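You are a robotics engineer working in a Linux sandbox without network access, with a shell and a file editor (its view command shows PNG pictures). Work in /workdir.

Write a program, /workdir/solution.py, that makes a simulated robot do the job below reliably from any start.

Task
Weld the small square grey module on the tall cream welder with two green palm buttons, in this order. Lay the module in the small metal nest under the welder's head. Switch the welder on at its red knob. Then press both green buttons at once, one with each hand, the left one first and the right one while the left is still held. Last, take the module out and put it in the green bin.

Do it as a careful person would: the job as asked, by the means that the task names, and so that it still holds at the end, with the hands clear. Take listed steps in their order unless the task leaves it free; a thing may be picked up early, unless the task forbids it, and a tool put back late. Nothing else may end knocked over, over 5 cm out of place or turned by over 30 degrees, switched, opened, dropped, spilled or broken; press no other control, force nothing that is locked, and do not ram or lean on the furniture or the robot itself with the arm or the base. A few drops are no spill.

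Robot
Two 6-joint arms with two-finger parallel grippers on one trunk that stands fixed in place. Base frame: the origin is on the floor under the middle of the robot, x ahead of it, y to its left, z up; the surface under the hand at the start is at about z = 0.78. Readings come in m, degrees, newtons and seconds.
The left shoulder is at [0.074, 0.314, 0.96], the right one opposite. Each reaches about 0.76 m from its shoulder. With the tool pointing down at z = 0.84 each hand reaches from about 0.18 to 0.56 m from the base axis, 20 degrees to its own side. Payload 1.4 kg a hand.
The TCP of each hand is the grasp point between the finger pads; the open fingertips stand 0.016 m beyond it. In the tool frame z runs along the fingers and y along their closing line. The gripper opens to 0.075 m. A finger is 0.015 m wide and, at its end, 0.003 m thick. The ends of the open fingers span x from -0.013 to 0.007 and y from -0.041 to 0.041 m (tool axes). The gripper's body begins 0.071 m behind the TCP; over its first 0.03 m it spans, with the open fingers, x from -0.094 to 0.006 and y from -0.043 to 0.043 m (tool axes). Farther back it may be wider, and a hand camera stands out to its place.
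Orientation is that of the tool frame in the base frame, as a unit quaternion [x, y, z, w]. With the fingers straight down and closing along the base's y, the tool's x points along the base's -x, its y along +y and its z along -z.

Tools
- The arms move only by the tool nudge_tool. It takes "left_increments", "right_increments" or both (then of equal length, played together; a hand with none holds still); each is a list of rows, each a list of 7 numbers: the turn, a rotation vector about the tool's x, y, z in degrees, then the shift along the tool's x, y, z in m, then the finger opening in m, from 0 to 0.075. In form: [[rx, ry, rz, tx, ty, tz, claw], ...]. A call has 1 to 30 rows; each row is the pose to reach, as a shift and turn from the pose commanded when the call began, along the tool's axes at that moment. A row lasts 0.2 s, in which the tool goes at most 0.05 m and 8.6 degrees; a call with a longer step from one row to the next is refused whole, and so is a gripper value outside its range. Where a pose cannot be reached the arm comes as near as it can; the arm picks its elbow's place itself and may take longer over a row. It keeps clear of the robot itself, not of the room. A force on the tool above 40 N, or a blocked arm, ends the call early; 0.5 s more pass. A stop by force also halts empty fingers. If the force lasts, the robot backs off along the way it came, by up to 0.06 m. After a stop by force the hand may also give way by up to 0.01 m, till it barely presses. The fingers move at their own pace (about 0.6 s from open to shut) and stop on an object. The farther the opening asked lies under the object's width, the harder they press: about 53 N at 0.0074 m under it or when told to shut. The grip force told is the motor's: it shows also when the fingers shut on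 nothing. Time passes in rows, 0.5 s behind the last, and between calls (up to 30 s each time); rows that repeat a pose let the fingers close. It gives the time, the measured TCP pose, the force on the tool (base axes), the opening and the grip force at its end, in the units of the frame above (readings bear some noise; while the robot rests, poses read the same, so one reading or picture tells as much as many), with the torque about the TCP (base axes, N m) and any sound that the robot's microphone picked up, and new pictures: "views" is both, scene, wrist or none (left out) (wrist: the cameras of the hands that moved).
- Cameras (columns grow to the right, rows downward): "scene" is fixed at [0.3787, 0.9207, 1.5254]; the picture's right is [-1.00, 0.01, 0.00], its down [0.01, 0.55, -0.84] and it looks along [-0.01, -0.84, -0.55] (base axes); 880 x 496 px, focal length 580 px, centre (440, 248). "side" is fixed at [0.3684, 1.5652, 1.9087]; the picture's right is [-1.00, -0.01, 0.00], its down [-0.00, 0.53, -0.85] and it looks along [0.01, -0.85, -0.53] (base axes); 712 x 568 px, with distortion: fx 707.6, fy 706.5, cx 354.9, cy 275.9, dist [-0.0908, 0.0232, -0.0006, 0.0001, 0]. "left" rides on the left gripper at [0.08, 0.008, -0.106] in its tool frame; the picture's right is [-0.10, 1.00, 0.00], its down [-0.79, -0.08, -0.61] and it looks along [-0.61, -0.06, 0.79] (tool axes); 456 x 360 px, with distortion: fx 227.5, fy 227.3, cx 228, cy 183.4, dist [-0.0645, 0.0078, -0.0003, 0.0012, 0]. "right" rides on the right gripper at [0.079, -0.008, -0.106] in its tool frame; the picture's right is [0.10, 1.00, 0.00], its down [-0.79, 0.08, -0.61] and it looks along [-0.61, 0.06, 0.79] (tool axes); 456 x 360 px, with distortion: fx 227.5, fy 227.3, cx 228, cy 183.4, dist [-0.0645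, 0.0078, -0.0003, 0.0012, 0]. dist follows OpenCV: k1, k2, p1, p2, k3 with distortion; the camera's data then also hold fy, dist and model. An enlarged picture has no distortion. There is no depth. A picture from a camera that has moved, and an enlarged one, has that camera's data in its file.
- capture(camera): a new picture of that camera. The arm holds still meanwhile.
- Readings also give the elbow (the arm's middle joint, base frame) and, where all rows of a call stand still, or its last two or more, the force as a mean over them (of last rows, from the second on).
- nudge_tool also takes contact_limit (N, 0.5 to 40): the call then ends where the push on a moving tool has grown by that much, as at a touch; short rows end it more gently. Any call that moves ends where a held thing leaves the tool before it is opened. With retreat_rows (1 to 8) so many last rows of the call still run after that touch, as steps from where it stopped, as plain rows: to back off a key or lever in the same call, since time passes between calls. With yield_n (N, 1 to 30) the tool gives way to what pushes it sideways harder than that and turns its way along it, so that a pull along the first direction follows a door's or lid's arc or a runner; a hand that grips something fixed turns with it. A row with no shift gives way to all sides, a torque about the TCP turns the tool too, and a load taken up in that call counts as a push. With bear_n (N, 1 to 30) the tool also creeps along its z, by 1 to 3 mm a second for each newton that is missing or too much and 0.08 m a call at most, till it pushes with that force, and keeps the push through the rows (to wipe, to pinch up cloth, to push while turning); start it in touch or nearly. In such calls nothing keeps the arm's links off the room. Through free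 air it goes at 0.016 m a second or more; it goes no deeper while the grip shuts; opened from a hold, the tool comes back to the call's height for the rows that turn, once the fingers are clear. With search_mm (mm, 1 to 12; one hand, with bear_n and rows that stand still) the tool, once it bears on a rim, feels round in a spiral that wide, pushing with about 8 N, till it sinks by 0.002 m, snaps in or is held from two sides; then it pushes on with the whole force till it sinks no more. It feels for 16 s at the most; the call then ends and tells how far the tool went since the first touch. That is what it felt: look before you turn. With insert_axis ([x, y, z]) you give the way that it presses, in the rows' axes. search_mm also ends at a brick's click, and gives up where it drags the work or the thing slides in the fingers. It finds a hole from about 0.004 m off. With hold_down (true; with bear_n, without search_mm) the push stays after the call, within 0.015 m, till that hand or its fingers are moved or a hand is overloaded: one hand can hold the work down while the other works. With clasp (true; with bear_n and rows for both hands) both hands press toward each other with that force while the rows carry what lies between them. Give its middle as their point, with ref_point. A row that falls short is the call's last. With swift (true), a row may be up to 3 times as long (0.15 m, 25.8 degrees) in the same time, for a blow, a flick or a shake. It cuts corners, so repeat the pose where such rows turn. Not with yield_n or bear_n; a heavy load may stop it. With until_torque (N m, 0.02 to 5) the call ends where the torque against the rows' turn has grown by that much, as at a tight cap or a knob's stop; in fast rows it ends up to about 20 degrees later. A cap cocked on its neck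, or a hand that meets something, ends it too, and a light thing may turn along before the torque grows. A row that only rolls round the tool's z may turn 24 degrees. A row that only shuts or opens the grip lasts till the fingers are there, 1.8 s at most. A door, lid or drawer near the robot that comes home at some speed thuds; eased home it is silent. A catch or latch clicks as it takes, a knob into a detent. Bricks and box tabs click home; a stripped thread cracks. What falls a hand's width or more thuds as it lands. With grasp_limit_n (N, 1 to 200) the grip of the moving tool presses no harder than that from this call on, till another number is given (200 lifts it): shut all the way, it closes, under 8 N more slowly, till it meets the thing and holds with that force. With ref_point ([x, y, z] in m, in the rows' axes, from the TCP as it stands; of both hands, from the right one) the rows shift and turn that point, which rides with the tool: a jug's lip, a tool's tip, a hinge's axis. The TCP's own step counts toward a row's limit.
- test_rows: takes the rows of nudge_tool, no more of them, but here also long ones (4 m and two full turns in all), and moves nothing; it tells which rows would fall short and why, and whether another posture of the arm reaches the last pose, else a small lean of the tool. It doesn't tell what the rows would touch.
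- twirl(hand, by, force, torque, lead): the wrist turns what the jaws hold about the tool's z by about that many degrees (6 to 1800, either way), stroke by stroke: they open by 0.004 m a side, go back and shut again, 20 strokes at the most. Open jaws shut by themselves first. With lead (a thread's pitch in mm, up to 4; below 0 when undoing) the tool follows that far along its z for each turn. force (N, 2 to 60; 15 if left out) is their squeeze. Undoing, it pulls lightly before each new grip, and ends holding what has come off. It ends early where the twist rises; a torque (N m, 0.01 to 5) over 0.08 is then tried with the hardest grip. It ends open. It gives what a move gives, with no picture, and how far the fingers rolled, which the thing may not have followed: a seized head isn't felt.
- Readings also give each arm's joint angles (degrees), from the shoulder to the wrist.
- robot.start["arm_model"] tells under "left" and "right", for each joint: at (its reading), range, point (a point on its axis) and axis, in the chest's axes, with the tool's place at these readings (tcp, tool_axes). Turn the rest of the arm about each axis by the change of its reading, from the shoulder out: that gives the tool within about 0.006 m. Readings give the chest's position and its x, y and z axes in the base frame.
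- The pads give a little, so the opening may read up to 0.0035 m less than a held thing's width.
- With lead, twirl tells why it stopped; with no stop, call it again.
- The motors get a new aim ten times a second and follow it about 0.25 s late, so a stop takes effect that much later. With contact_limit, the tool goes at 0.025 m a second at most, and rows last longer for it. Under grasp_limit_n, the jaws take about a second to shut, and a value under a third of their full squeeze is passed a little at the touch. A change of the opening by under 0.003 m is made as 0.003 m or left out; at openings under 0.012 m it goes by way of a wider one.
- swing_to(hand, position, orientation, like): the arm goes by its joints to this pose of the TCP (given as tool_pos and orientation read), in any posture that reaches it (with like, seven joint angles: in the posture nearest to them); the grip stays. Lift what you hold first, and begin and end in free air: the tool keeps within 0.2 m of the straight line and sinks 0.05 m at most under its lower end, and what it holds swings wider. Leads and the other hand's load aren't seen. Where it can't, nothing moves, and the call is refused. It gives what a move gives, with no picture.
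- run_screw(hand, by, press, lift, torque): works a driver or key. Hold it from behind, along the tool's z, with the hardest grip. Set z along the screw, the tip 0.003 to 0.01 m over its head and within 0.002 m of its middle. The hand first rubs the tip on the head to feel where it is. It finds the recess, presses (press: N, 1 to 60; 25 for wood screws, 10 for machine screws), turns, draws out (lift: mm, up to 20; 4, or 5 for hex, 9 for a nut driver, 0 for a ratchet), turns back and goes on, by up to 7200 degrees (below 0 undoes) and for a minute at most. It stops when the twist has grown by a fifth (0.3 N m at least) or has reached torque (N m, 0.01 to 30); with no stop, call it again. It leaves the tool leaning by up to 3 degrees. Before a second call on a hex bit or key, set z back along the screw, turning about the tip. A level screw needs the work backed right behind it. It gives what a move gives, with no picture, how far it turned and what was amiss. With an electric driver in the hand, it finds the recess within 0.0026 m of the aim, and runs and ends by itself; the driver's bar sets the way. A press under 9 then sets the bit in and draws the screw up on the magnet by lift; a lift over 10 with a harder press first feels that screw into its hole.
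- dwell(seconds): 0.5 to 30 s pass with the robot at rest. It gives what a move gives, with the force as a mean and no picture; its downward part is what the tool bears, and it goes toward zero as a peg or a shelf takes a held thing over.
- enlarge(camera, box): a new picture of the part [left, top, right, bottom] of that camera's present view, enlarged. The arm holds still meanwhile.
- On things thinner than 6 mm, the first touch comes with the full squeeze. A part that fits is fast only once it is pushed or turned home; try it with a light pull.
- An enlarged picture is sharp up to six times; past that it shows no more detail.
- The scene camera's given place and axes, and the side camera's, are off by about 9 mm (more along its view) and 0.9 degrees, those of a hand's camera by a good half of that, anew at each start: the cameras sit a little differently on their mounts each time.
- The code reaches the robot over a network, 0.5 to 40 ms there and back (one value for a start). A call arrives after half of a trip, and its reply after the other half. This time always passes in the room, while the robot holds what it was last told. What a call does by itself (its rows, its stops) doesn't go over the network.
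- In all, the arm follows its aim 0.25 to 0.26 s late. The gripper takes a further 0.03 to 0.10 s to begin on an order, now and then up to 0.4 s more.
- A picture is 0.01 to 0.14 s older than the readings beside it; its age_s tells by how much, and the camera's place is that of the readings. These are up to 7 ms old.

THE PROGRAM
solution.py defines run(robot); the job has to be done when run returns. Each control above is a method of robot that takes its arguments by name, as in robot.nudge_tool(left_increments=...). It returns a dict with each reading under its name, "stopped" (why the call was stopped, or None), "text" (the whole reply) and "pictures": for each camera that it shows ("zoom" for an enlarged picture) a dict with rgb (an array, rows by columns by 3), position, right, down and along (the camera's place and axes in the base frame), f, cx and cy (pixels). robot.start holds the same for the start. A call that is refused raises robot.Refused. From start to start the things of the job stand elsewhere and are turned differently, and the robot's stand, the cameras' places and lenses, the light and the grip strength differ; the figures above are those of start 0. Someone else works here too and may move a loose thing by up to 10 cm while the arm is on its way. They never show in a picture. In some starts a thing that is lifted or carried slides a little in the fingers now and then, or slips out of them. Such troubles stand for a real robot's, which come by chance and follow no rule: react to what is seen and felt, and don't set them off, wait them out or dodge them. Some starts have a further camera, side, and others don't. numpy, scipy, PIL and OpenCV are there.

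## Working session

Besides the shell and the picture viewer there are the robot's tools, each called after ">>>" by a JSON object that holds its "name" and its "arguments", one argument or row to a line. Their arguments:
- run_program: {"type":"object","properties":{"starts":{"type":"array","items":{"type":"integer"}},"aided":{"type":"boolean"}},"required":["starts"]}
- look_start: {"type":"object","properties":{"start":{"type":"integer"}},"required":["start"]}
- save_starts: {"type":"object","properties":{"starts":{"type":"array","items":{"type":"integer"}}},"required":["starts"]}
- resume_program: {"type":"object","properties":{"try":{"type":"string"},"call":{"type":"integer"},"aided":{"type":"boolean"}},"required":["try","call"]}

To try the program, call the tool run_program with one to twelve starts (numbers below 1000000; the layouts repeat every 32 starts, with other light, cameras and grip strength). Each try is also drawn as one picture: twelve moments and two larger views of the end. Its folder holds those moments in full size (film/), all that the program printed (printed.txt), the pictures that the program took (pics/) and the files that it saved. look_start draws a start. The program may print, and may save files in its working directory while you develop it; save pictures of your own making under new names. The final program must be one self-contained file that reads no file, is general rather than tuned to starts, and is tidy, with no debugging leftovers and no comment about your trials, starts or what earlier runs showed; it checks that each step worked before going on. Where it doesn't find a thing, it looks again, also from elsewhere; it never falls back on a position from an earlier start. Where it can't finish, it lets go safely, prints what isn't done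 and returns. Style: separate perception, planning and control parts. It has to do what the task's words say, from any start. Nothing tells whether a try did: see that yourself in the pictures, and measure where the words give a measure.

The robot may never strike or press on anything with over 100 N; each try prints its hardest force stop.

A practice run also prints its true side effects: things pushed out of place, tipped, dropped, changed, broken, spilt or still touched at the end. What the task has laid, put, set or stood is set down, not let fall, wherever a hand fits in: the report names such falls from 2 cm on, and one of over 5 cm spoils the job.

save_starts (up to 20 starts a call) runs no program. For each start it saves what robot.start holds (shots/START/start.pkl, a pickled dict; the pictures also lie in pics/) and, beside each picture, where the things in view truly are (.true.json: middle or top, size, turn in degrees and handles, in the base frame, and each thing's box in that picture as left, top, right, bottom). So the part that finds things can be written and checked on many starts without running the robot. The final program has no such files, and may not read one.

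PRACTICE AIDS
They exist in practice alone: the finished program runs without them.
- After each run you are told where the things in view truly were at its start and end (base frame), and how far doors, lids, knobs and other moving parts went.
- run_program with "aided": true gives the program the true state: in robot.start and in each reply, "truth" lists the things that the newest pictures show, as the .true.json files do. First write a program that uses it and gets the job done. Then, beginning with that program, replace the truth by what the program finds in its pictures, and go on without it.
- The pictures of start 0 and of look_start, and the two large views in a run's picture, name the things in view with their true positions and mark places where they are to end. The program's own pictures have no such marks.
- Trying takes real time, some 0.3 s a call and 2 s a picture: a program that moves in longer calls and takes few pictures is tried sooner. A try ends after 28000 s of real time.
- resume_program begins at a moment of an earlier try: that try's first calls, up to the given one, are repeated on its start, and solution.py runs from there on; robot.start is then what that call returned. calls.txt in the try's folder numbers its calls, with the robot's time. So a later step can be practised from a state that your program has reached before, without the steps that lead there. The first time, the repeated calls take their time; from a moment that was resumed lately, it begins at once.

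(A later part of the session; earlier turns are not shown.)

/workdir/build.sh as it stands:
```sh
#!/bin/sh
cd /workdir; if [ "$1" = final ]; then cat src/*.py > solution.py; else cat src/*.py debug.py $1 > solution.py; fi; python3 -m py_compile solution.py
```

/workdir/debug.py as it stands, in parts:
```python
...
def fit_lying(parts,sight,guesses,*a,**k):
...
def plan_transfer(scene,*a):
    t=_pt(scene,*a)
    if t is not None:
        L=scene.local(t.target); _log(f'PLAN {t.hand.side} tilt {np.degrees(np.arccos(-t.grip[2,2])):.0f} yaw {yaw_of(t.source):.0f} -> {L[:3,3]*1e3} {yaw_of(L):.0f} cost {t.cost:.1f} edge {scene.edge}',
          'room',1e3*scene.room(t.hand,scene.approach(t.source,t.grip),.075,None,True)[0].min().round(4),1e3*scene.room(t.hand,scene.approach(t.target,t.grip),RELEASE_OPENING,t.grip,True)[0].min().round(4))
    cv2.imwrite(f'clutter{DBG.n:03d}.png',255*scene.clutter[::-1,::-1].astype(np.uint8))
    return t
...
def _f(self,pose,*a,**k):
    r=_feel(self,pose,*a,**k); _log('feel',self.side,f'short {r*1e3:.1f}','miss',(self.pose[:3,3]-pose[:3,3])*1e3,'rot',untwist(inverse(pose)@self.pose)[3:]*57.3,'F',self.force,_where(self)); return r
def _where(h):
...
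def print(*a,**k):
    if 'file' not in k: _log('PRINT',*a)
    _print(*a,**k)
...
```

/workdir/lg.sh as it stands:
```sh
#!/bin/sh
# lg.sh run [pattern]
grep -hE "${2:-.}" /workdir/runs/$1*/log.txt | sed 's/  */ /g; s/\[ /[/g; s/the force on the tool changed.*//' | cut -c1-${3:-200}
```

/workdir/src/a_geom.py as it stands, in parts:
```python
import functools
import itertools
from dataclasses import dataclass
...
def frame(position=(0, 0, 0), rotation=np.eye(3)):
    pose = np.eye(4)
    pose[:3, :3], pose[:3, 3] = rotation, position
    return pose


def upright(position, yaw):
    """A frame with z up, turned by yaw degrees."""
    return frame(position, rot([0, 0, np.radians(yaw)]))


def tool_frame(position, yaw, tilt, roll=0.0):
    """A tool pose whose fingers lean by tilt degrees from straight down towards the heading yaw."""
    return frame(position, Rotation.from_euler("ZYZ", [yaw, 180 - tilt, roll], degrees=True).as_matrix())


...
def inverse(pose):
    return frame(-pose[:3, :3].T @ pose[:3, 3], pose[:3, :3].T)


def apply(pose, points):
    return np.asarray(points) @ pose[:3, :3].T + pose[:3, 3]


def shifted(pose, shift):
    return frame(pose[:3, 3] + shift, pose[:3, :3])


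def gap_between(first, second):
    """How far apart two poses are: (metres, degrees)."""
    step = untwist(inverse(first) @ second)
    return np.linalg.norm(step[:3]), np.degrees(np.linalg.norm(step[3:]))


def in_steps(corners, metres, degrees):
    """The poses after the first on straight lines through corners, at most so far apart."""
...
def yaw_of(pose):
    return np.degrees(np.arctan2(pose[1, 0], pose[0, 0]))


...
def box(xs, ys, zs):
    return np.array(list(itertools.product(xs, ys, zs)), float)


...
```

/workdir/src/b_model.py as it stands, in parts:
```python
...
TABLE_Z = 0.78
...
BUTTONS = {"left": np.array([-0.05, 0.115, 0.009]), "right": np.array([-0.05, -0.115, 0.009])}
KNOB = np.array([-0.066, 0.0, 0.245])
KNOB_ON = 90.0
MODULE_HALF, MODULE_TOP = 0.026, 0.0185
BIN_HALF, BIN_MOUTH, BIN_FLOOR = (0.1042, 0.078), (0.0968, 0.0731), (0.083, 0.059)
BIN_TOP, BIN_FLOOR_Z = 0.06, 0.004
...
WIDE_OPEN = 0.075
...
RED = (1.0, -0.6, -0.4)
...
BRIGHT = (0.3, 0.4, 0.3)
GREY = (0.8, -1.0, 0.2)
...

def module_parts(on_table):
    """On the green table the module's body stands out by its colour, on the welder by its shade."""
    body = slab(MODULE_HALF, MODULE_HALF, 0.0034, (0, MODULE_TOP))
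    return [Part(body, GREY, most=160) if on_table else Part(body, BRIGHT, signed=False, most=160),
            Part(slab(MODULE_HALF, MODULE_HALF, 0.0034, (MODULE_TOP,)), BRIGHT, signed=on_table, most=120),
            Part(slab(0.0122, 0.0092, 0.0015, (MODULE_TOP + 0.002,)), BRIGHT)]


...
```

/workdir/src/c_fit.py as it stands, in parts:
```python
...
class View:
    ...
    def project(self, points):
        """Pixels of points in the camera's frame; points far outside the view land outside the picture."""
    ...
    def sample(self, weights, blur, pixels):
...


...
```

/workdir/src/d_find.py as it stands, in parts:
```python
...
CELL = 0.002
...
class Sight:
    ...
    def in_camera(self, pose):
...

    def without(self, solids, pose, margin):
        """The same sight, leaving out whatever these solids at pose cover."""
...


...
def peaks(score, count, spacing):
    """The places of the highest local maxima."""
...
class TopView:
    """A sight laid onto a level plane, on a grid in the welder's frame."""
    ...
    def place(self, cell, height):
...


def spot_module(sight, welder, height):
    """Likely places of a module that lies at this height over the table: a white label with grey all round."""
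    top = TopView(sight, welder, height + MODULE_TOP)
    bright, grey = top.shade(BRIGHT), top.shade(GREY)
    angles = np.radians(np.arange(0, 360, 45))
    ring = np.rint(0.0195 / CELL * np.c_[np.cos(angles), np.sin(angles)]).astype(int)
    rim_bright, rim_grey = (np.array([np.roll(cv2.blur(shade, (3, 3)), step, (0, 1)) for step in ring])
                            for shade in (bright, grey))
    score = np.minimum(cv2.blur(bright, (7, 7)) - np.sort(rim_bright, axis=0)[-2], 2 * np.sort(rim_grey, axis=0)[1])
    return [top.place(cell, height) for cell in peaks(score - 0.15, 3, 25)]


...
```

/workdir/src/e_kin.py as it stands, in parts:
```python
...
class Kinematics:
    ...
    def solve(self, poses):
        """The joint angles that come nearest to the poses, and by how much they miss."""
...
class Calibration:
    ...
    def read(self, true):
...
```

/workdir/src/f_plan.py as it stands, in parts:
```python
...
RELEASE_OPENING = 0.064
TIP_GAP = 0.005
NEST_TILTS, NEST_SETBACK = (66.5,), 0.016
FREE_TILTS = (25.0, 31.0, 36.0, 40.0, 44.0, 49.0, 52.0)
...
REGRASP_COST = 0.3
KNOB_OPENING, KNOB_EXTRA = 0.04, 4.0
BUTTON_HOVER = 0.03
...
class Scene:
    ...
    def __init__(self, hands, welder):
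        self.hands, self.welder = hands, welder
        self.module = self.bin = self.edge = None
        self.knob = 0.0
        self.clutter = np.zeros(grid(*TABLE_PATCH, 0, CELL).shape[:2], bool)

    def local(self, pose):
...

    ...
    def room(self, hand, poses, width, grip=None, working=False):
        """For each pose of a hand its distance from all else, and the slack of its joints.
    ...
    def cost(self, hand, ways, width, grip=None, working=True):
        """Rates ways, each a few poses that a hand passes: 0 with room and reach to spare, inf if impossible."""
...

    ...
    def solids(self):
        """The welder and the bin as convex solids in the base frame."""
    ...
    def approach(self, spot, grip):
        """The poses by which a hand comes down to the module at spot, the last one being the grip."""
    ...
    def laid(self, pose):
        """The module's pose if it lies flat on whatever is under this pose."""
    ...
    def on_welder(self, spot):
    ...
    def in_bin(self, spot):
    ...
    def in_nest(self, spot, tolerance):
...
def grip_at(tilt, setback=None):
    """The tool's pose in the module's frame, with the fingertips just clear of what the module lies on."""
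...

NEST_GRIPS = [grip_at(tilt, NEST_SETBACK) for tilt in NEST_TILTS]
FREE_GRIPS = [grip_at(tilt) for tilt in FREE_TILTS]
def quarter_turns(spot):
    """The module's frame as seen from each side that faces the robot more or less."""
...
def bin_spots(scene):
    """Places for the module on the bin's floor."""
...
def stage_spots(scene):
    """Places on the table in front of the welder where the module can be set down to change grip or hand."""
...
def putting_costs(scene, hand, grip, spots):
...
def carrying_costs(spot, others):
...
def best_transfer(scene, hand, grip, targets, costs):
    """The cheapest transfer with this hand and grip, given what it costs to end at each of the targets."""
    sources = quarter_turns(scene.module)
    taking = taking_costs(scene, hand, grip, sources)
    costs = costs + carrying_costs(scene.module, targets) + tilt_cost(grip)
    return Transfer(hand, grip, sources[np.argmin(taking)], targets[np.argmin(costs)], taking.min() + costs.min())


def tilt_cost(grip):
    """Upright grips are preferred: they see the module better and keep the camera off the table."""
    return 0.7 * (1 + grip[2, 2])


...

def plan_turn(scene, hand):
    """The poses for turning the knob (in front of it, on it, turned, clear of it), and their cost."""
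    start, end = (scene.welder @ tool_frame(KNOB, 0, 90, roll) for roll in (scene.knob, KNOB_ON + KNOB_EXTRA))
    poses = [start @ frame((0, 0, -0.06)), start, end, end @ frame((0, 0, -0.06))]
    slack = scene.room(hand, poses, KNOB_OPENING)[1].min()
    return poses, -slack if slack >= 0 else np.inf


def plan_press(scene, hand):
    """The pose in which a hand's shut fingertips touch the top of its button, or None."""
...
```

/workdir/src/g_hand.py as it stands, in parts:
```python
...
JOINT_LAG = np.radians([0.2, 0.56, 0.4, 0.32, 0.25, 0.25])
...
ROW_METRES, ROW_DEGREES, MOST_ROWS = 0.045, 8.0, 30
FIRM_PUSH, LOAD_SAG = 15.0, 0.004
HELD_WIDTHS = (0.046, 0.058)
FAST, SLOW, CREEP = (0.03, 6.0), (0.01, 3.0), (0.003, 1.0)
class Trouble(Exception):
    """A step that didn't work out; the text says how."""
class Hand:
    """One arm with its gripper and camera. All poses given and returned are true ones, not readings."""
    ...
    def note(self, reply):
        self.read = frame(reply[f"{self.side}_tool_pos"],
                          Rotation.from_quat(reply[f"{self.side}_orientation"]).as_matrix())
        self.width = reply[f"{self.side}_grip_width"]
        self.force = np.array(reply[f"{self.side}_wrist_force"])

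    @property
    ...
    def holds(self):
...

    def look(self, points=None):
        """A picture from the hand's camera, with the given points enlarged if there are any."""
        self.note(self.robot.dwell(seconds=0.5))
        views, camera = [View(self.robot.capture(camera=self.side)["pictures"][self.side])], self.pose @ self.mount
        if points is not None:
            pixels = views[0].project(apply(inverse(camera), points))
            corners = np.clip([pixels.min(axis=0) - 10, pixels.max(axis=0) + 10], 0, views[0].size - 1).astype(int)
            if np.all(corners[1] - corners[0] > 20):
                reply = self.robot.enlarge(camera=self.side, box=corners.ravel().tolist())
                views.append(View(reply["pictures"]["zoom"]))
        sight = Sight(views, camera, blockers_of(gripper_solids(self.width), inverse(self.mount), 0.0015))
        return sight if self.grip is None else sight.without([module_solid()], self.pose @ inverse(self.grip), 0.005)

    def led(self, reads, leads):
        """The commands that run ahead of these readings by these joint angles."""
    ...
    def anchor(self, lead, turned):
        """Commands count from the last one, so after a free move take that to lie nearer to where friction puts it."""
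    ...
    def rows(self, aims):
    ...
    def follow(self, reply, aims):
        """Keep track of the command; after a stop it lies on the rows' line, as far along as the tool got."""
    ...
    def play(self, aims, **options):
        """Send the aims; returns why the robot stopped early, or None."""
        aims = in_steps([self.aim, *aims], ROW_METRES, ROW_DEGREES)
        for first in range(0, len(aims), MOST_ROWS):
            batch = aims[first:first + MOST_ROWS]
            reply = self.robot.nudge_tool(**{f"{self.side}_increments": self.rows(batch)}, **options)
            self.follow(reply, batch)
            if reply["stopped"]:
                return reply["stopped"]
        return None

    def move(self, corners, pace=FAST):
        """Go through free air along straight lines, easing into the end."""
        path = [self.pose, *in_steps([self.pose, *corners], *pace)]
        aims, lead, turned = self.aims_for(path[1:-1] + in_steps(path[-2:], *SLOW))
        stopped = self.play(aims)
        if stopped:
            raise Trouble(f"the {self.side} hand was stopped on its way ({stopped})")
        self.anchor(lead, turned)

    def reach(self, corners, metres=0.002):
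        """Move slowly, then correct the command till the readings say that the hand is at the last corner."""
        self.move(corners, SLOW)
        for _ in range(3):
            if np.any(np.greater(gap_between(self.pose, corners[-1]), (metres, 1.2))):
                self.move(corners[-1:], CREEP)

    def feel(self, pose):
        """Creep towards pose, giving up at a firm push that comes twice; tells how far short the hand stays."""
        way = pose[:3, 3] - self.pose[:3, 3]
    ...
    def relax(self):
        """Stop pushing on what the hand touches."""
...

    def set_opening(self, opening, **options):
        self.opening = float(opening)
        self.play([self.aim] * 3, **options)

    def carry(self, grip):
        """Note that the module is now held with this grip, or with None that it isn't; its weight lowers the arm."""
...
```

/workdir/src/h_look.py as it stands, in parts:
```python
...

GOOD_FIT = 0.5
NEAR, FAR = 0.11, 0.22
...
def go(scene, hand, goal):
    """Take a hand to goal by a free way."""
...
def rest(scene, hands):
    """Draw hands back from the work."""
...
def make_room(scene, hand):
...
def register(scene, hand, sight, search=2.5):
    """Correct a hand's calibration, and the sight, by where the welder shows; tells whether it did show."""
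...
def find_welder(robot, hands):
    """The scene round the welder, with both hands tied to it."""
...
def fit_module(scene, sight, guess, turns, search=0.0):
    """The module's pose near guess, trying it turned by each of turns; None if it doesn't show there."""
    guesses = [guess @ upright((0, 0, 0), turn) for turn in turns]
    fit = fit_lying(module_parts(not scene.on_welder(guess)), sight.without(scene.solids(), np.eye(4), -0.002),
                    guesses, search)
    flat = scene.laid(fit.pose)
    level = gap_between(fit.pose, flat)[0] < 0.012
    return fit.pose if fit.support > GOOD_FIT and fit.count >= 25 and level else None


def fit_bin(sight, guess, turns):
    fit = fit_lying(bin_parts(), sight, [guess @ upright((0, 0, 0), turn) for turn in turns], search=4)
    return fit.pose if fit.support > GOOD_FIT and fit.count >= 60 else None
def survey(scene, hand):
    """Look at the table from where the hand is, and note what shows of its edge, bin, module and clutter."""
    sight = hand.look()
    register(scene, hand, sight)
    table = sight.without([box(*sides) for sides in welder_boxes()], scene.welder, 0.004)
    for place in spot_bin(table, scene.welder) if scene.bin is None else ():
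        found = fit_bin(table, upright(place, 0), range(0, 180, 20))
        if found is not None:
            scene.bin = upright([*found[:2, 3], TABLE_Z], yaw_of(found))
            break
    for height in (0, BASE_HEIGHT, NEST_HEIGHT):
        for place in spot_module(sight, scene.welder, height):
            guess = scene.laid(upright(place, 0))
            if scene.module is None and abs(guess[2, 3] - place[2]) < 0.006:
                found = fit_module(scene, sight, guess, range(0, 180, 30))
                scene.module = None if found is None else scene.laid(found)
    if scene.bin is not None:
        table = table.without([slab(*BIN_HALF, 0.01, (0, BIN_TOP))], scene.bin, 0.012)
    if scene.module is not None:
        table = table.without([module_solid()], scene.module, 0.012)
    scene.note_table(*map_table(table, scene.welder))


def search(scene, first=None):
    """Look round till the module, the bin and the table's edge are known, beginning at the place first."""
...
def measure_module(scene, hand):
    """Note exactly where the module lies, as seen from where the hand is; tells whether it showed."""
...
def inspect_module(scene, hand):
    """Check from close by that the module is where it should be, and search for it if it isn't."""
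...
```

```bash
cd /workdir && cp -r src old/src_ctx3 && python3 - <<'E'
import re
def sub(path, old, new, count=1):
    s=open(path).read(); assert old in s, (path, old); open(path,'w').write(s.replace(old,new,count))

# ---- model
sub('src/b_model.py','KNOB_ON = 90.0\n','KNOB_ON = 90.0\nDISPLAY = np.array([-0.04, 0.0, 0.398])\n')
sub('src/b_model.py','''def module_parts(on_table):
    """On the green table the module's body stands out by its colour, on the welder by its shade."""''','''def module_parts(on_table):
    """Body, top and label. On the green table the body stands out by its colour, on the welder by its shade."""''')

# ---- finding
sub('src/d_find.py','''def spot_module(sight, welder, height):
    """Likely places of a module that lies at this height over the table: a white label with grey all round."""
    top = TopView(sight, welder, height + MODULE_TOP)
    bright, grey = top.shade(BRIGHT), top.shade(GREY)
    angles = np.radians(np.arange(0, 360, 45))
    ring = np.rint(0.0195 / CELL * np.c_[np.cos(angles), np.sin(angles)]).astype(int)
    rim_bright, rim_grey = (np.array([np.roll(cv2.blur(shade, (3, 3)), step, (0, 1)) for step in ring])
                            for shade in (bright, grey))
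    score = np.minimum(cv2.blur(bright, (7, 7)) - np.sort(rim_bright, axis=0)[-2], 2 * np.sort(rim_grey, axis=0)[1])
    return [top.place(cell, height) for cell in peaks(score - 0.15, 3, 25)]
''','''def circle(radius):
    angles = np.radians(np.arange(0, 360, 45))
    return radius * np.c_[np.cos(angles), np.sin(angles)]


def around(shade, radius):
    """For each cell eight values on a circle round it, the lowest first."""
    steps = np.rint(circle(radius) / CELL).astype(int)
    return np.sort([np.roll(cv2.blur(shade, (3, 3)), step, (0, 1)) for step in steps], axis=0)


def spot_module(sight, welder, height, either_side):
    """Likely places of a module that lies at this height over the table.

    It shows as a white label with grey all round or, if it may lie on either side, as a patch of its size.
    """
    top = TopView(sight, welder, height + MODULE_TOP)
    bright, grey = top.shade(BRIGHT), top.shade(GREY)
    scores = [np.minimum(cv2.blur(bright, (7, 7)) - around(bright, 0.0195)[-2], 2 * around(grey, 0.0195)[1]) - 0.15]
    if either_side:
        patch = -bright if height else grey
        scores.append(cv2.blur(around(patch, 0.018)[0] - around(patch, 0.048)[4], (5, 5)) - 0.08)
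    near = (np.abs(top.cells[..., 1]) < 0.6) & (top.cells[..., 0] < 0.15) & top.seen
    return [top.place(cell, height) for score in scores for cell in peaks(score * near, 3, 25)]


def shows_label(sight, module):
    """Whether the middle of the module's top is much brighter than its rim."""
    view = sight.views[0]
    spots = [np.c_[circle(radius), np.full(8, MODULE_TOP + 0.001)] for radius in (0.006, 0.0195)]
    middle, rim = (view.sample(BRIGHT, 0.8, view.project(apply(sight.in_camera(module), ring))) for ring in spots)
    return np.percentile(middle, 70) - np.median(rim) > 0.15


def display_lit(sight, welder):
    """Whether the red figures glow on the welder's front, which they do when it is on."""
    view = sight.views[0]
    patch = DISPLAY + box((0,), np.linspace(-0.02, 0.02, 21), np.linspace(-0.012, 0.012, 13))
    figures, casing = (view.sample(RED, 0.8, view.project(apply(sight.in_camera(welder), spots)))
                       for spots in (patch, patch - [0, 0, 0.06]))
    return np.percentile(figures, 85) - np.median(casing) > 0.45
''')

# ---- planning
sub('src/f_plan.py','NEST_TILTS, NEST_SETBACK = (66.5,), 0.016','NEST_TILT, NEST_SETBACKS = 66.5, (0.017, 0.022, 0.027)')
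sub('src/f_plan.py','NEST_GRIPS = [grip_at(tilt, NEST_SETBACK) for tilt in NEST_TILTS]','NEST_GRIPS = [grip_at(NEST_TILT, setback) for setback in NEST_SETBACKS]')
sub('src/f_plan.py','''def tilt_cost(grip):
    """Upright grips are preferred: they see the module better and keep the camera off the table."""
    return 0.7 * (1 + grip[2, 2])''','''def tilt_of(pose):
    return np.degrees(np.arccos(-pose[2, 2]))


def grip_cost(grip):
    """Upright grips are preferred, as they keep the camera off the table, and those near the module's middle."""
    return 0.7 * (1 + grip[2, 2]) + 200 * max(-grip[0, 3] - NEST_SETBACKS[0], 0)''')
s=open('src/f_plan.py').read().replace('tilt_cost(','grip_cost('); open('src/f_plan.py','w').write(s)
sub('src/f_plan.py','''        self.knob = 0.0
''','''        self.knob = 0.0
        self.fallen = self.ever_fallen = self.face_down = False
''')
sub('src/f_plan.py','''def plan_turn(scene, hand):
    """The poses for turning the knob (in front of it, on it, turned, clear of it), and their cost."""
    start, end = (scene.welder @ tool_frame(KNOB, 0, 90, roll) for roll in (scene.knob, KNOB_ON + KNOB_EXTRA))
    poses = [start @ frame((0, 0, -0.06)), start, end, end @ frame((0, 0, -0.06))]
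    slack = scene.room(hand, poses, KNOB_OPENING)[1].min()
    return poses, -slack if slack >= 0 else np.inf
''','''def plan_parking(scene, hand):
    """The spots on the table where a hand can set down the module that it holds, best first."""
    spots = stage_spots(scene)
    costs = putting_costs(scene, hand, hand.grip, spots) + 3 * carrying_costs(hand.pose, spots)
    return [spots[index] for index in np.argsort(costs) if np.isfinite(costs[index])]


def plan_turn(scene):
    """The hand that reaches the knob best, and its pose with the fingers round the knob's bar."""
    start, end = (scene.welder @ tool_frame(KNOB, 0, 90, roll) for roll in (0, KNOB_ON))
    poses = [pose @ frame((0, 0, -back)) for pose in (start, end) for back in (0, KNOB_HOVER)]
    return max(scene.hands.values(), key=lambda hand: scene.room(hand, poses, KNOB_OPENING)[1].min()), start
''')
sub('src/f_plan.py','KNOB_OPENING, KNOB_EXTRA = 0.04, 4.0','KNOB_OPENING, KNOB_HOVER = 0.04, 0.06')

# ---- hand
sub('src/g_hand.py','FIRM_PUSH, LOAD_SAG = 15.0, 0.004','FIRM_PUSH, HARD_PUSH = 15.0, 25.0\nLOAD_SAG = 0.004')
sub('src/g_hand.py','''        self.force = np.array(reply[f"{self.side}_wrist_force"])
''','''        self.heard = " ".join(line for line in reply.get("text", "").splitlines() if line.startswith("heard:"))
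''')
sub('src/g_hand.py','''            self.follow(reply, batch)
            if reply["stopped"]:
''','''            self.follow(reply, batch)
            if self.grip is not None and self.opening == 0 and not self.holds():
                raise Trouble("the module slipped out of the fingers")
            if reply["stopped"]:
''')
sub('src/g_hand.py','''        stopped = self.play(aims)
        if stopped:
            raise Trouble(f"the {self.side} hand was stopped on its way ({stopped})")
        self.anchor(lead, turned)
''','''        stopped = self.play(aims) if pace == FAST else self.play(aims, contact_limit=HARD_PUSH)
        if stopped or gap_between(self.pose, corners[-1])[0] > (0.03 if pace == FAST else 0.016):
            raise Trouble(f"the {self.side} hand was held up on its way")
        self.anchor(lead, turned)
''')
sub('src/g_hand.py','''                self.move(corners[-1:], CREEP)
''','''                self.move(corners[-1:], CREEP)
        if gap_between(self.pose, corners[-1])[0] > metres + 0.005:
            raise Trouble(f"the {self.side} hand was held up on its way")
''')
sub('src/g_hand.py','''    def set_opening(self''','''    def roll(self, degrees):
        """Turn the wrist about the fingers' axis, and on by as much as the readings say that it fell short."""
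        start, left = self.read, degrees
        for _ in range(3):
            self.play(in_steps([self.aim, self.aim @ upright((0, 0, 0), left)], ROW_METRES, 5.0))
            left = degrees - yaw_of(inverse(start) @ self.read)
            if abs(left) < 3:
                return

    def bear_down(self, newtons):
        """Press straight down with this force, and keep it up till the hand is moved again."""
        down = self.read[:3, :3].T @ [0, 0, -1]
        self.note(self.robot.nudge_tool(**{f"{self.side}_increments": self.rows([self.aim] * 12)},
                                        bear_n=newtons, insert_axis=down.tolist(), hold_down=True))

    def lift_off(self):
        """Rise clear after bear_down, which leaves the command an unknown way under the hand."""
        start = self.read
        for _ in range(10):
            if self.read[2, 3] < start[2, 3] + BUTTON_HOVER:
                self.play(in_steps([self.aim, shifted(self.aim, [0, 0, 0.025])], *SLOW))
        low, high = self.arm.solve([start, self.read])[0]
        self.aim = self.led([self.read], [np.sign(high - low) * JOINT_LAG])[0]

    def set_opening(self''')

# ---- look
sub('src/h_look.py','''    guesses = [guess @ upright((0, 0, 0), turn) for turn in turns]
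    fit = fit_lying(module_parts(not scene.on_welder(guess)), sight.without(scene.solids(), np.eye(4), -0.002),
                    guesses, search)
    flat = scene.laid(fit.pose)
    level = gap_between(fit.pose, flat)[0] < 0.012
    return fit.pose if fit.support > GOOD_FIT and fit.count >= 25 and level else None
''','''    guesses = [guess @ upright((0, 0, 0), turn) for turn in turns]
    parts, sight = module_parts(not scene.on_welder(guess)), sight.without(scene.solids(), np.eye(4), -0.002)
    for face_down in (False, True) if scene.ever_fallen else (False,):
        fit = fit_lying(parts[:2] if face_down else parts, sight, guesses, search)
        level = gap_between(fit.pose, scene.laid(fit.pose))[0] < 0.012
        if fit.support > SURE_FIT and fit.count >= 45 and level and shows_label(sight, fit.pose) != face_down:
            scene.face_down = face_down
            return fit.pose
    return None
''')
sub('src/h_look.py','GOOD_FIT = 0.5','GOOD_FIT, SURE_FIT = 0.5, 0.64')
sub('src/h_look.py','spot_module(sight, scene.welder, height):','spot_module(sight, scene.welder, height, scene.ever_fallen):')
E
cat > src/i_job.py <<'E'


# ---------------------------------------------------------------- control: handling the module

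GRIP_NEWTONS = 45.0
MOST_TRANSFERS = 12
NEST_AIM, NEST_PLAY = 0.005, 0.0075


def tie_to_welder(scene, hand):
    if not register(scene, hand, hand.look(apply(scene.welder, box((-0.07, 0.04), (-0.135, 0.135), (-0.01, 0.12))))):
        raise Trouble(f"the {hand.side} hand's camera didn't make out the welder")


def take(scene, transfer):
    """Grip the module and lift it."""
    hand = transfer.hand
    make_room(scene, hand)
    go(scene, hand, scene.approach(transfer.source, transfer.grip)[0])
    if tilt_of(transfer.grip) > max(FREE_TILTS) + 1:
        tie_to_welder(scene, hand)
    elif not measure_module(scene, hand):
        raise Trouble("the module isn't where it was")
    source = min(quarter_turns(scene.module), key=lambda turn: gap_between(turn, transfer.source)[1])
    if np.any(np.greater(gap_between(source, transfer.source), (0.012, 10))):
        raise Trouble("the module has been moved")
    *above, down = scene.approach(source, transfer.grip)
    hand.reach(above)
    if hand.feel(down) > 0.006:
        raise Trouble("the fingers met something on their way down")
    hand.set_opening(0.0, grasp_limit_n=GRIP_NEWTONS)
    if not hand.holds():
        raise Trouble("the fingers didn't shut on the module")
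    ahead, _, height = (inverse(source) @ hand.pose)[:3, 3]
    hand.carry(frame([ahead, 0, height], transfer.grip[:3, :3]))
    draw_back(hand, scene.approach(source, hand.grip)[:-1])


def draw_back(hand, above):
    hand.reach(above[-1:], 0.005)
    if len(above) > 1:
        hand.move(above[:1], SLOW)


def lower(hand, pose):
    """Lower the held module till it stands on something, which should be at pose; tells how far off the hand is."""
    for depth in (0.006, 0.013, 0.025, 0.04):
        if hand.feel(shifted(pose, [0, 0, -depth])) > 0.0035:
            return hand.pose[:3, 3] - pose[:3, 3]
    raise Trouble("there is nothing under the module")


def release(scene, hand):
    hand.relax()
    scene.module, scene.fallen = scene.laid(hand.pose @ inverse(hand.grip)), False
    hand.set_opening(RELEASE_OPENING)
    hand.carry(None)


def set_down(scene, hand, spot, tolerance):
    """Stand the held module within tolerance of spot, let go and draw back."""
    *above, down = scene.approach(spot, hand.grip)
    hand.reach(above, min(tolerance, 0.004))
    miss = lower(hand, down)
    for _ in range(2):
        if np.linalg.norm(miss[:2]) > tolerance + 0.001:
            hand.relax()
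            hand.reach([shifted(down, [0, 0, miss[2] + 0.008])])
            miss = lower(hand, down)
    if miss[2] > 0.015:
        raise Trouble("something is in the way under the module")
    release(scene, hand)
    draw_back(hand, [shifted(pose, [*miss[:2], max(miss[2], 0)]) for pose in above])
    hand.set_opening(WIDE_OPEN)


def put(scene, hand, spot):
    """Carry the held module to spot and leave it there."""
    go(scene, hand, scene.approach(spot, hand.grip)[0])
    if scene.on_welder(spot):
        tie_to_welder(scene, hand)
    elif scene.in_bin(spot):
        found = fit_bin(hand.look(), scene.bin, (0,))
        if found is None or np.any(np.greater(gap_between(found, scene.bin), (0.02, 10))):
            scene.bin = None
            raise Trouble("the bin isn't where it was")
        before, scene.bin = scene.bin, upright([*found[:2, 3], TABLE_Z], yaw_of(found))
        spot = scene.bin @ inverse(before) @ spot
    set_down(scene, hand, spot, 0.002 if scene.on_welder(spot) else 0.008)


def let_go(scene, hand):
    """After trouble: set the module down if it is still held, and raise the open hand."""
    if hand.grip is not None and hand.holds():
        spots = plan_parking(scene, hand)
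        for spot in spots[:1] + spots[3:4]:
            with contextlib.suppress(Trouble):
                hand.relax()
                return put(scene, hand, spot)
            if hand.grip is None or not hand.holds():
                break
    with contextlib.suppress(Trouble):
        if hand.grip is not None and hand.holds():
            lower(hand, scene.laid(hand.pose @ inverse(hand.grip)) @ hand.grip)
            release(scene, hand)
    if hand.grip is not None:
        scene.module = scene.laid(hand.pose @ inverse(hand.grip))
        scene.fallen = scene.ever_fallen = True
        hand.carry(None)
    hand.relax()
    hand.set_opening(WIDE_OPEN)
    hand.play([shifted(hand.aim, [0, 0, 0.012])], contact_limit=FIRM_PUSH)


def bring(scene, spots, grips, arrived):
    """Take the module to one of spots(), in as many transfers as it needs, till arrived(tries) is seen to hold.

    A module that fell into place is taken up and set down again, if there is room for that.
    """
    for tries in range(MOST_TRANSFERS):
        if scene.bin is None:
            search(scene)
        if arrived(tries) and not scene.fallen:
            break
        transfer = plan_transfer(scene, spots(), grips)
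        if transfer is None:
            break
        try:
            take(scene, transfer)
            put(scene, transfer.hand, transfer.target)
        except Trouble as trouble:
            print(f"Trying again: {trouble}.")
            let_go(scene, transfer.hand)
        inspect_module(scene, transfer.hand)
    if not arrived(MOST_TRANSFERS):
        raise Trouble("the module couldn't be brought there")


def load_nest(scene):
    search(scene)
    inspect_module(scene, scene.hands["left" if scene.local(scene.module)[1, 3] > -0.12 else "right"])
    bring(scene, lambda: [scene.welder], NEST_GRIPS,
          lambda tries: scene.in_nest(scene.module, NEST_AIM if tries < 5 else NEST_PLAY))


def unload_nest(scene):
    inspect_module(scene, scene.hands["left"])
    bring(scene, lambda: bin_spots(scene), FREE_GRIPS, lambda tries: scene.in_bin(scene.module))


# ---------------------------------------------------------------- control: working the welder

BAR_WIDTHS = (0.005, 0.02)
BUTTON_NEWTONS = (10.0, 18.0, 28.0)


def is_on(scene, hand):
    """Look at the welder's front from before the knob, and note whether it is on."""
    sight = hand.look(apply(scene.welder, KNOB + box((0, 0.025), (-0.04, 0.04), (-0.04, 0.09))))
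    register(scene, hand, sight)
    scene.knob = KNOB_ON if display_lit(sight, scene.welder) else 0.0
    return scene.knob == KNOB_ON


def turn_knob(hand, pose, start, end):
    """Take the knob's bar at pose with the fingers rolled by start, roll them to end, let go and draw back."""
    hand.reach([pose @ frame((0, 0, -0.025))])
    hand.feel(pose)
    straight = hand.aim
    if start:
        hand.roll(start)
    hand.set_opening(0.0, grasp_limit_n=GRIP_NEWTONS)
    if BAR_WIDTHS[0] < hand.width < BAR_WIDTHS[1]:
        hand.roll(end - start)
    hand.set_opening(KNOB_OPENING)
    back = frame((0, 0, -KNOB_HOVER))
    hand.play(in_steps([hand.aim, hand.aim @ back], *SLOW) + [straight @ back])


def switch_on(scene):
    hand, pose = plan_turn(scene)
    turns = [(0, KNOB_ON + 3), (0, KNOB_ON + 7), (60, KNOB_ON + 7)]
    make_room(scene, hand)
    go(scene, hand, pose @ frame((0, 0, -KNOB_HOVER)))
    hand.set_opening(KNOB_OPENING)
    while not is_on(scene, hand):
        if not turns:
            raise Trouble("the welder's display stays dark")
        turn_knob(hand, pose, *turns.pop(0))
        hand.reach([pose @ frame((0, 0, -KNOB_HOVER))], 0.005)
    rest(scene, [hand])


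def poise(scene, hand):
    """Bring a hand's shut fingertips close over its button."""
    pose = plan_press(scene, hand)
    if pose is None:
        raise Trouble(f"the {hand.side} button is out of reach")
    go(scene, hand, shifted(pose, [0, 0, BUTTON_HOVER]) @ frame((0, 0, -0.03)))
    register(scene, hand, hand.look(apply(scene.welder, BUTTONS[hand.side] + box(*[(-0.03, 0.03)] * 2, (-0.02, 0)))))
    hand.set_opening(0.0, grasp_limit_n=20)
    hand.reach([shifted(pose, [0, 0, 0.012])])


def hold_button(hand, forces):
    """Press harder step by step till the button clicks, and keep it down; tells whether it clicked."""
    for newtons in forces:
        hand.bear_down(newtons)
        if "click" in hand.heard:
            return True
    return False


def press_buttons(scene):
    """Hold the left button and press the right one; the thud of the welder's head tells that it has welded."""
    left, right = scene.hands["left"], scene.hands["right"]
    for attempt in range(3):
        for hand in (left, right):
            poise(scene, hand)
        forces = BUTTON_NEWTONS[min(attempt, 1):]
        held = hold_button(left, forces)
        welded = held and hold_button(right, forces) and "thud" in right.heard + right.wait(1.5)
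        for hand in (right, left) if held else (left,):
            hand.lift_off()
        for hand in (right, left):
            hand.move([hand.pose @ frame((0, 0, -0.05))])
            hand.set_opening(WIDE_OPEN)
        if welded:
            return
    raise Trouble("the welder's head wasn't heard to come down")


# ---------------------------------------------------------------- the job

STEPS = (("lay the module in the nest", load_nest), ("switch the welder on", switch_on),
         ("press both green buttons", press_buttons), ("put the module in the green bin", unload_nest))


def run(robot):
    hands = {side: Hand(robot, side) for side in ("left", "right")}
    steps, scene = list(STEPS), None
    try:
        scene = find_welder(robot, hands)
        while steps:
            steps[0][1](scene)
            print(f"Done: {steps.pop(0)[0]}.")
    except (Trouble, robot.Refused) as trouble:
        print(f"Stopped: {trouble}. Not done: {'; '.join(name for name, _ in steps)}.")
    for hand in hands.values() if scene is not None else ():
        try:
            if steps:
                let_go(scene, hand)
            rest(scene, [hand])
        except (Trouble, robot.Refused) as trouble:
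            print(f"The {hand.side} hand wasn't drawn back: {trouble}.")
E
python3 - <<'E'
def sub(path, old, new, count=1):
    s=open(path).read(); assert old in s, (path, old); open(path,'w').write(s.replace(old,new,count))
sub('/workdir/src/a_geom.py','import functools\n','import contextlib\nimport functools\n')
sub('/workdir/src/g_hand.py','''    def look(self, points=None):
        """A picture from the hand's camera, with the given points enlarged if there are any."""
        self.note(self.robot.dwell(seconds=0.5))
''','''    def wait(self, seconds):
        """Let time pass; tells what was heard."""
        self.note(self.robot.dwell(seconds=seconds))
        return self.heard

    def look(self, points=None):
        """A picture from the hand's camera, with the given points enlarged if there are any."""
        self.wait(0.5)
''')
sub('/workdir/debug.py',"'F',self.force,",'')
E
./build.sh && echo ok
```

```text
ok
```

>>> {"name": "run_program", "arguments": {
  "starts": [3],
  "aided": true
}}

```text
start 3: the program ran to its end; ended at 294 s after 193 calls; force stops 0; side effects: none; picture: runs/021_start3/film.png
truly, at the start (base frame, m): switch module middle [0.519, 0.21, 0.79], turned 82.0 degrees; ultrasonic welder nest top [0.64, 0.05, 0.825], turned -90.0 degrees; ultrasonic welder power switch middle [0.589, 0.05, 1.07], turned to -0.0 degrees (shut 0.0, open 90.0); ultrasonic welder left palm button middle [0.59, 0.165, 0.822], slid to -0.0 (shut 0.0, open 0.004); ultrasonic welder right palm button middle [0.59, -0.065, 0.822], slid to -0.0 (shut 0.0, open 0.004); parts bin middle [0.588, -0.254, 0.81], turned 127.0 degrees; insulating tape middle [0.54, 0.301, 0.789], turned 0.0 degrees; ultrasonic welder tool middle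 [0.64, 0.05, 0.91], slid to -0.0 (shut 0.0, open 0.012); ultrasonic welder ram middle [0.64, 0.05, 1.008], slid to -0.0 (shut 0.0, open 0.06); cross screwdriver middle [0.6, -0.68, 0.795], turned 15.0 degrees
truly, at the end (base frame, m): switch module middle [0.592, -0.234, 0.794], turned 128.0 degrees; ultrasonic welder nest top [0.64, 0.05, 0.825], turned -90.0 degrees; ultrasonic welder power switch middle [0.589, 0.05, 1.07], turned to 90.0 degrees (shut 0.0, open 90.0); ultrasonic welder left palm button middle [0.59, 0.165, 0.822], slid to -0.0 (shut 0.0, open 0.004); ultrasonic welder right palm button middle [0.59, -0.065, 0.822], slid to -0.0 (shut 0.0, open 0.004); parts bin middle [0.588, -0.254, 0.81], turned 127.0 degrees; insulating tape middle [0.54, 0.301, 0.789], turned 0.0 degrees
truly, parts that move: ultrasonic welder power switch turns from 0 (shut) to 90 (open) degrees: -0 at the start, -0 to 90 on the way, 90 at the end; ultrasonic welder left palm button slides from 0 (shut) to 4 (open) mm: -0 at the start, -0 to 4 on the way, -0 at the end; ultrasonic welder right palm button slides from 0 (shut) to 4 (open) mm: -0 at the start, -0 to 4 on the way, -0 at the end; ultrasonic welder tool slides from 0 (shut) to 12 (open) mm: -0 at the start, -0 to -0 on the way, -0 at the end; ultrasonic welder ram slides from 0 (shut) to 60 (open) mm: -0 at the start, -0 to -0 on the way, -0 at the end
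Done: lay the module in the nest.
Done: switch the welder on.
Done: press both green buttons.
Done: put the module in the green bin.
```

```bash
cd /workdir && ./lg.sh 021 'TEXT|feel|PLAN|PRINT|STOP|fit_' 170 | tail -62; cp solution.py tmp/dev_solution.py; cat > x2.py <<'E'
def run(robot):
    p=tool_frame([0.48,0.05,1.09],0,90)
    r=robot.swing_to(hand='left',position=p[:3,3].tolist(),orientation=Rotation.from_matrix(p[:3,:3]).as_quat().tolist())
    cv2.imwrite('disp.png',robot.capture(camera='left')['pictures']['left']['rgb'][::-1,::-1,::-1])
E
cat src/a_geom.py x2.py > solution.py
```

```text
[10 12] f1 fit_welder sup 0.79 n 211 [-0.2 -3.6 -23.2 0.5 3. 0.1]
[13 13] f2 fit_welder sup 0.82 n 583 [0.8 -0.6 -0.1 -0. 0.2 -0.1]
[21 23] f4 fit_welder sup 0.75 n 187 [14.2 15.1 25.6 4. -2.8 -0.2]
[24 24] f5 fit_welder sup 0.83 n 561 [0.9 0.7 -0. -0. 0.1 0.1]
[28 32] f6 fit_welder sup 0.80 n 183 [-1.5 -2.2 0.5 -0.1 0.1 -0.3]
[28 32] f7 fit_module sup 0.90 n 144 at [-121.7 159.1 -41.1] -7.5 tilt 0.5 err [-0.7 -0.9 3.9] 0.5 true [-121. 160. -45.] -8.0 tilt 0
[31 36] f8 fit_welder sup 0.74 n 167 [1.2 6.1 1.5 0.7 -0.3 0.5]
[31 36] f9 fit_bin sup 0.93 n 91 at [-56.1 -298.5 -45.5] 37.7 tilt 0.7 err [-4.1 5.5 -0.5] 0.7 true [-52. -304. -45.] 37.0 tilt 0
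[35 41] f10 fit_welder sup 0.64 n 81 [1.6 1.2 -0.1 0.2 -0.1 0.2]
[35 41] f11 fit_module sup 0.86 n 515 at [-122.9 160. -40.9] -7.5 tilt 0.2 err [-1.9 0. 4.1] 0.5 true [-121. 160. -45.] -8.0 tilt 0
[35 41] PLAN left tilt 67 yaw -7 -> [0. 0. 0.] 0 cost 2.4 edge -0.21799999999999997 room 16.7 9.2
[39 46] f12 fit_welder sup 0.66 n 329 [4.2 0.7 -9.2 0.1 1. 0.8]
[42 50] feel left short 1.6 miss [1.1 -1.6 1.6] rot [0. -0.2 0.2] TRUE [-121. 160. -45.] yaw -8 tilt 0
[48 57] f13 fit_welder sup 0.77 n 559 [5.2 2.5 1.3 1.3 -0.5 0.2]
[53 65] feel left short 6.7 miss [2.2 -0.2 6.8] rot [-0.2 -0.8 -0.5] TRUE [6. 0. 0.] yaw 0 tilt 1
[63 80] f14 fit_welder sup 0.76 n 355 [-3.7 -5.4 5.6 -2.2 1.2 -0. ]
[63 80] f15 fit_module sup 0.93 n 469 at [6.8 -0.8 0.6] 0.3 tilt 0.2 err [0.8 -0.8 0.6] 0.3 true [6. 0. 0.] 0.0 tilt 0
[63 80] PLAN left tilt 67 yaw 0 -> [0. 0. 0.] 0 cost 4.0 edge -0.21799999999999997 room 7.5 11.5
[67 85] f16 fit_welder sup 0.73 n 538 [-0.9 -3.1 0.3 0. -0. -0.4]
[71 92] feel left short -0.7 miss [-0.1 -0.2 -0.7] rot [-0. 0.3 0.2] TRUE [6. 0. 0.] yaw 0 tilt 0
[79 102] f17 fit_welder sup 0.73 n 569 [0.3 0.1 0.7 -0.1 -0.2 0. ]
[85 112] feel left short 5.7 miss [1.7 0.1 5.7] rot [0.2 -0.9 -0.3] TRUE [1. -2. 0.] yaw 1 tilt 1
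[95 126] f18 fit_welder sup 0.79 n 419 [0.2 -0.1 0.3 -0.3 0.1 0. ]
[95 126] f19 fit_module sup 0.96 n 470 at [2.2 -2. 0.6] 1.4 tilt 0.1 err [0.2 -1. 0.6] 0.4 true [2. -1. 0.] 1.0 tilt 0
[95 126] PRINT Done: lay the module in the nest.
[100 132] f20 fit_welder sup 0.58 n 166 [5.9 2.2 -3.5 1. 0.6 -0.1]
[103 137] feel left short -0.2 miss [0.2 -1. -0.5] rot [-0. -0.3 -0. ] TRUE [2. -1. 0.] yaw 1 tilt 0
[105 142] TEXT heard: click
[111 150] f21 fit_welder sup 0.42 n 175 [-0.4 2.6 -0.2 -0. -0. 0.2]
[112 154] PRINT Done: switch the welder on.
[116 158] f22 fit_welder sup 0.76 n 293 [-2.6 -1.3 2.4 0.6 0.5 -0.1]
[124 170] f23 fit_welder sup 0.66 n 270 [4. -4.1 -1.2 -2. -0.3 -0.5]
[127 180] TEXT heard: click
[128 183] TEXT heard: click, thud
[139 198] PRINT Done: press both green buttons.
[144 207] f24 fit_welder sup 0.78 n 407 [-0.1 -0.2 0.2 -0.1 -0. 0. ]
[144 207] f25 fit_module sup 0.96 n 473 at [2.3 -2.1 0.5] 1.4 tilt 0.1 err [0.3 -1.1 0.5] 0.4 true [2. -1. 0.] 1.0 tilt 0
[144 207] PLAN left tilt 67 yaw 1 -> [-133. -120. -45.] 0 cost 3.9 edge -0.21799999999999997 room 6.8999999999999995 24.0
[148 215] f26 fit_welder sup 0.68 n 535 [-0.2 -0.3 -0.2 0. 0.1 -0.1]
[153 223] feel left short 0.4 miss [-0.1 1.6 0.3] rot [-0.2 0.4 0.1] TRUE [2. -1. 0.] yaw 1 tilt 0
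[160 238] feel left short 9.3 miss [2.7 -2.1 9.3] rot [-0.2 -1. -0.6] TRUE [-130. -125. -45.] yaw 1 tilt 1
[168 246] f27 fit_welder sup 0.73 n 184 [0.2 5.4 5. 0.7 -0.6 0.7]
[168 246] f28 fit_module sup 0.81 n 513 at [-130.9 -123. -40.6] 0.1 tilt 0.4 err [-0.9 2. 4.4] -0.9 true [-130. -125. -45.] 1.0 tilt 0
[168 246] PLAN right tilt 25 yaw 0 -> [-57.7 -276.9 -41. ] 38 cost 0.7 edge -0.21799999999999997 room 24.400000000000002 20.9
[173 261] f29 fit_welder sup 0.41 n 91 [-2.5 0.9 -1.4 1.1 0.4 0. ]
[173 261] f30 fit_module sup 0.81 n 556 at [-129.4 -121. -48.5] 0.7 tilt 2.1 err [0.6 4. -3.5] -0.3 true [-130. -125. -45.] 1.0 tilt 0
[176 265] feel right short -1.5 miss [-2.2 0.5 -1.5] rot [-0.1 0.1 -0.4] TRUE [-130. -125. -45.] yaw 1 tilt 0
[181 273] f31 fit_bin sup 0.93 n 67 at [-45.9 -313.8 -47. ] 37.9 tilt 0.2 err [6.1 -9.8 -2. ] 0.9 true [-52. -304. -45.] 37.0 tilt 0
[184 280] feel right short 4.5 miss [2.8 -0.5 4.6] rot [0.4 -0.2 -0.3] TRUE [-49. -284. -41.] yaw 38 tilt 2
[192 291] f32 fit_welder sup 0.80 n 176 [1.2 -4.2 1.7 0.2 -0.6 -0. ]
[192 291] f33 fit_module sup 0.74 n 499 at [-45.9 -284.8 -39. ] 38.3 tilt 0.7 err [2.1 -0.8 2. ] 0.3 true [-48. -284. -41.] 38.0 tilt 0
[192 291] PRINT Done: put the module in the green bin.
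```

>>> {"name": "resume_program", "arguments": {
  "try": "021_start3",
  "call": 193,
  "aided": true
}}

```text
start 3: the program ran to its end; ended at 296 s after 2 calls; force stops 0; side effects: none; picture: runs/022_start3/film.png
truly, at the start (base frame, m): switch module middle [0.519, 0.21, 0.79], turned 82.0 degrees; ultrasonic welder nest top [0.64, 0.05, 0.825], turned -90.0 degrees; ultrasonic welder power switch middle [0.589, 0.05, 1.07], turned to -0.0 degrees (shut 0.0, open 90.0); ultrasonic welder left palm button middle [0.59, 0.165, 0.822], slid to -0.0 (shut 0.0, open 0.004); ultrasonic welder right palm button middle [0.59, -0.065, 0.822], slid to -0.0 (shut 0.0, open 0.004); parts bin middle [0.588, -0.254, 0.81], turned 127.0 degrees; insulating tape middle [0.54, 0.301, 0.789], turned 0.0 degrees; ultrasonic welder tool middle [0.64, 0.05, 0.91], slid to -0.0 (shut 0.0, open 0.012); ultrasonic welder ram middle [0.64, 0.05, 1.008], slid to -0.0 (shut 0.0, open 0.06); cross screwdriver middle [0.6, -0.68, 0.795], turned 15.0 degrees
truly, at the end (base frame, m): switch module middle [0.592, -0.234, 0.794], turned 128.0 degrees; ultrasonic welder nest top [0.64, 0.05, 0.825], turned -90.0 degrees; ultrasonic welder power switch middle [0.589, 0.05, 1.07], turned to 90.0 degrees (shut 0.0, open 90.0); ultrasonic welder left palm button middle [0.59, 0.165, 0.822], slid to -0.0 (shut 0.0, open 0.004); ultrasonic welder right palm button middle [0.59, -0.065, 0.822], slid to -0.0 (shut 0.0, open 0.004); parts bin middle [0.588, -0.254, 0.81], turned 127.0 degrees; ultrasonic welder ram middle [0.64, 0.05, 1.008], slid to -0.0 (shut 0.0, open 0.06); ultrasonic welder tool middle [0.64, 0.05, 0.91], slid to -0.0 (shut 0.0,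 open 0.012); insulating tape middle [0.54, 0.301, 0.789], turned 0.0 degrees
truly, parts that move: ultrasonic welder power switch turns from 0 (shut) to 90 (open) degrees: -0 at the start, -0 to 90 on the way, 90 at the end; ultrasonic welder left palm button slides from 0 (shut) to 4 (open) mm: -0 at the start, -0 to 4 on the way, -0 at the end; ultrasonic welder right palm button slides from 0 (shut) to 4 (open) mm: -0 at the start, -0 to 4 on the way, -0 at the end; ultrasonic welder tool slides from 0 (shut) to 12 (open) mm: -0 at the start, -0 to -0 on the way, -0 at the end; ultrasonic welder ram slides from 0 (shut) to 60 (open) mm: -0 at the start, -0 to -0 on the way, -0 at the end
```

View /workdir/runs/022_start3/disp.png

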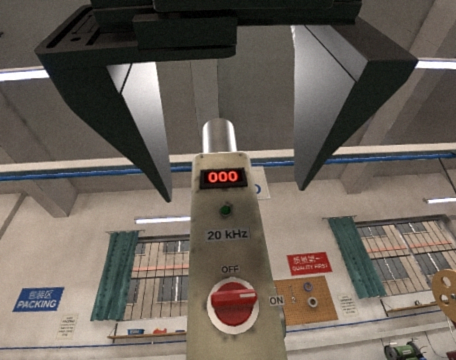

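View /workdir/runs/021_start3/film.png

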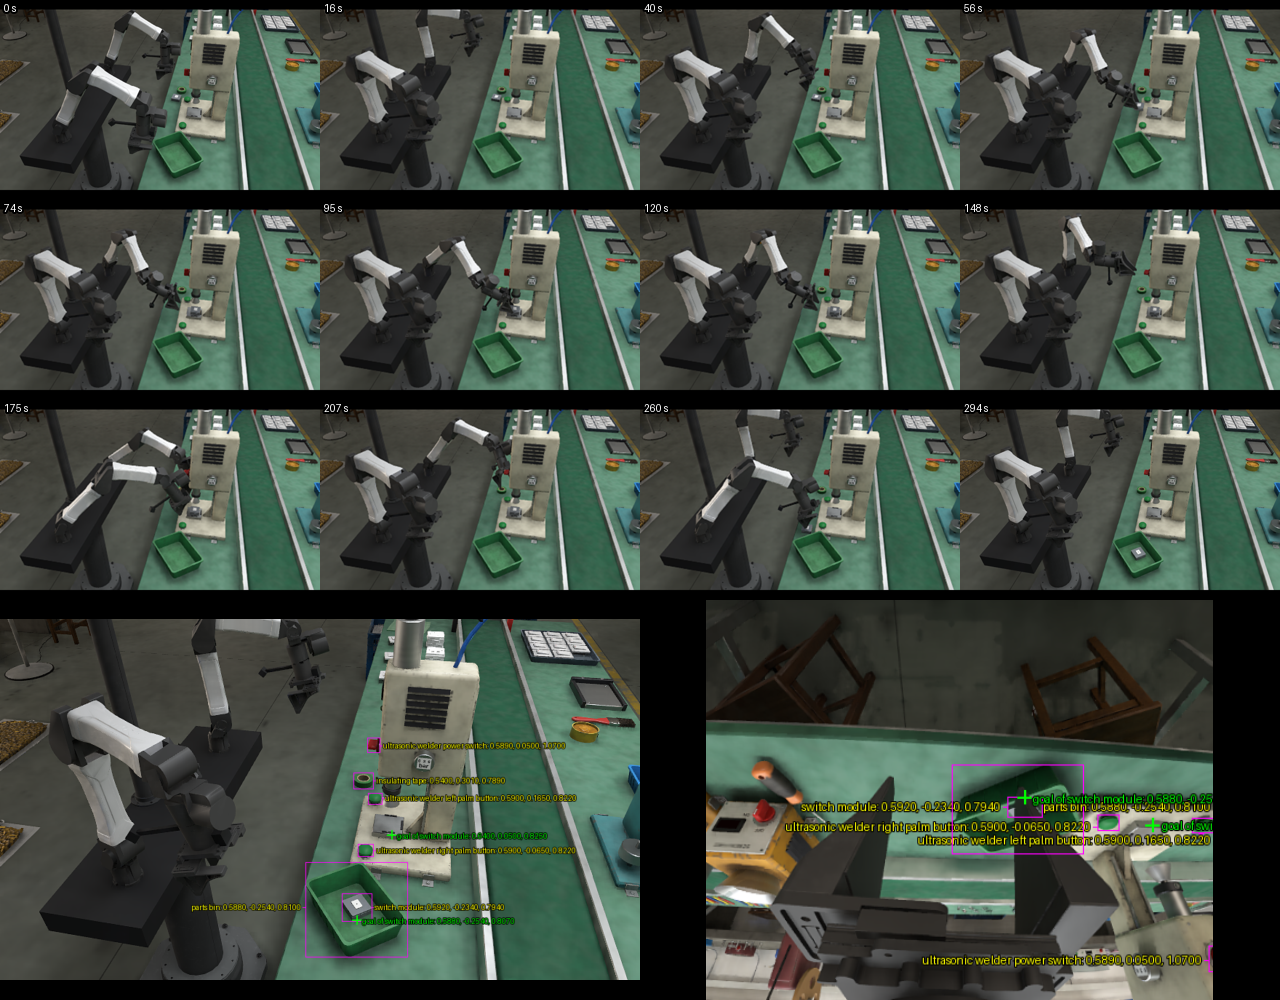

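```bash
cd /workdir && tail -3 runs/020_start3/calls.txt; cat > x2.py <<'E'
def run(robot):
    r=robot.nudge_tool(left_increments=[[0,0,0,0,0,0,0.075]]*3)
    cv2.imwrite('disp.png',robot.capture(camera='left')['pictures']['left']['rgb'][::-1,::-1,::-1])
E
cat src/a_geom.py x2.py > solution.py
```

```text
183 192.3 s capture
184 193.5 s swing_to
185 193.5 s capture
```

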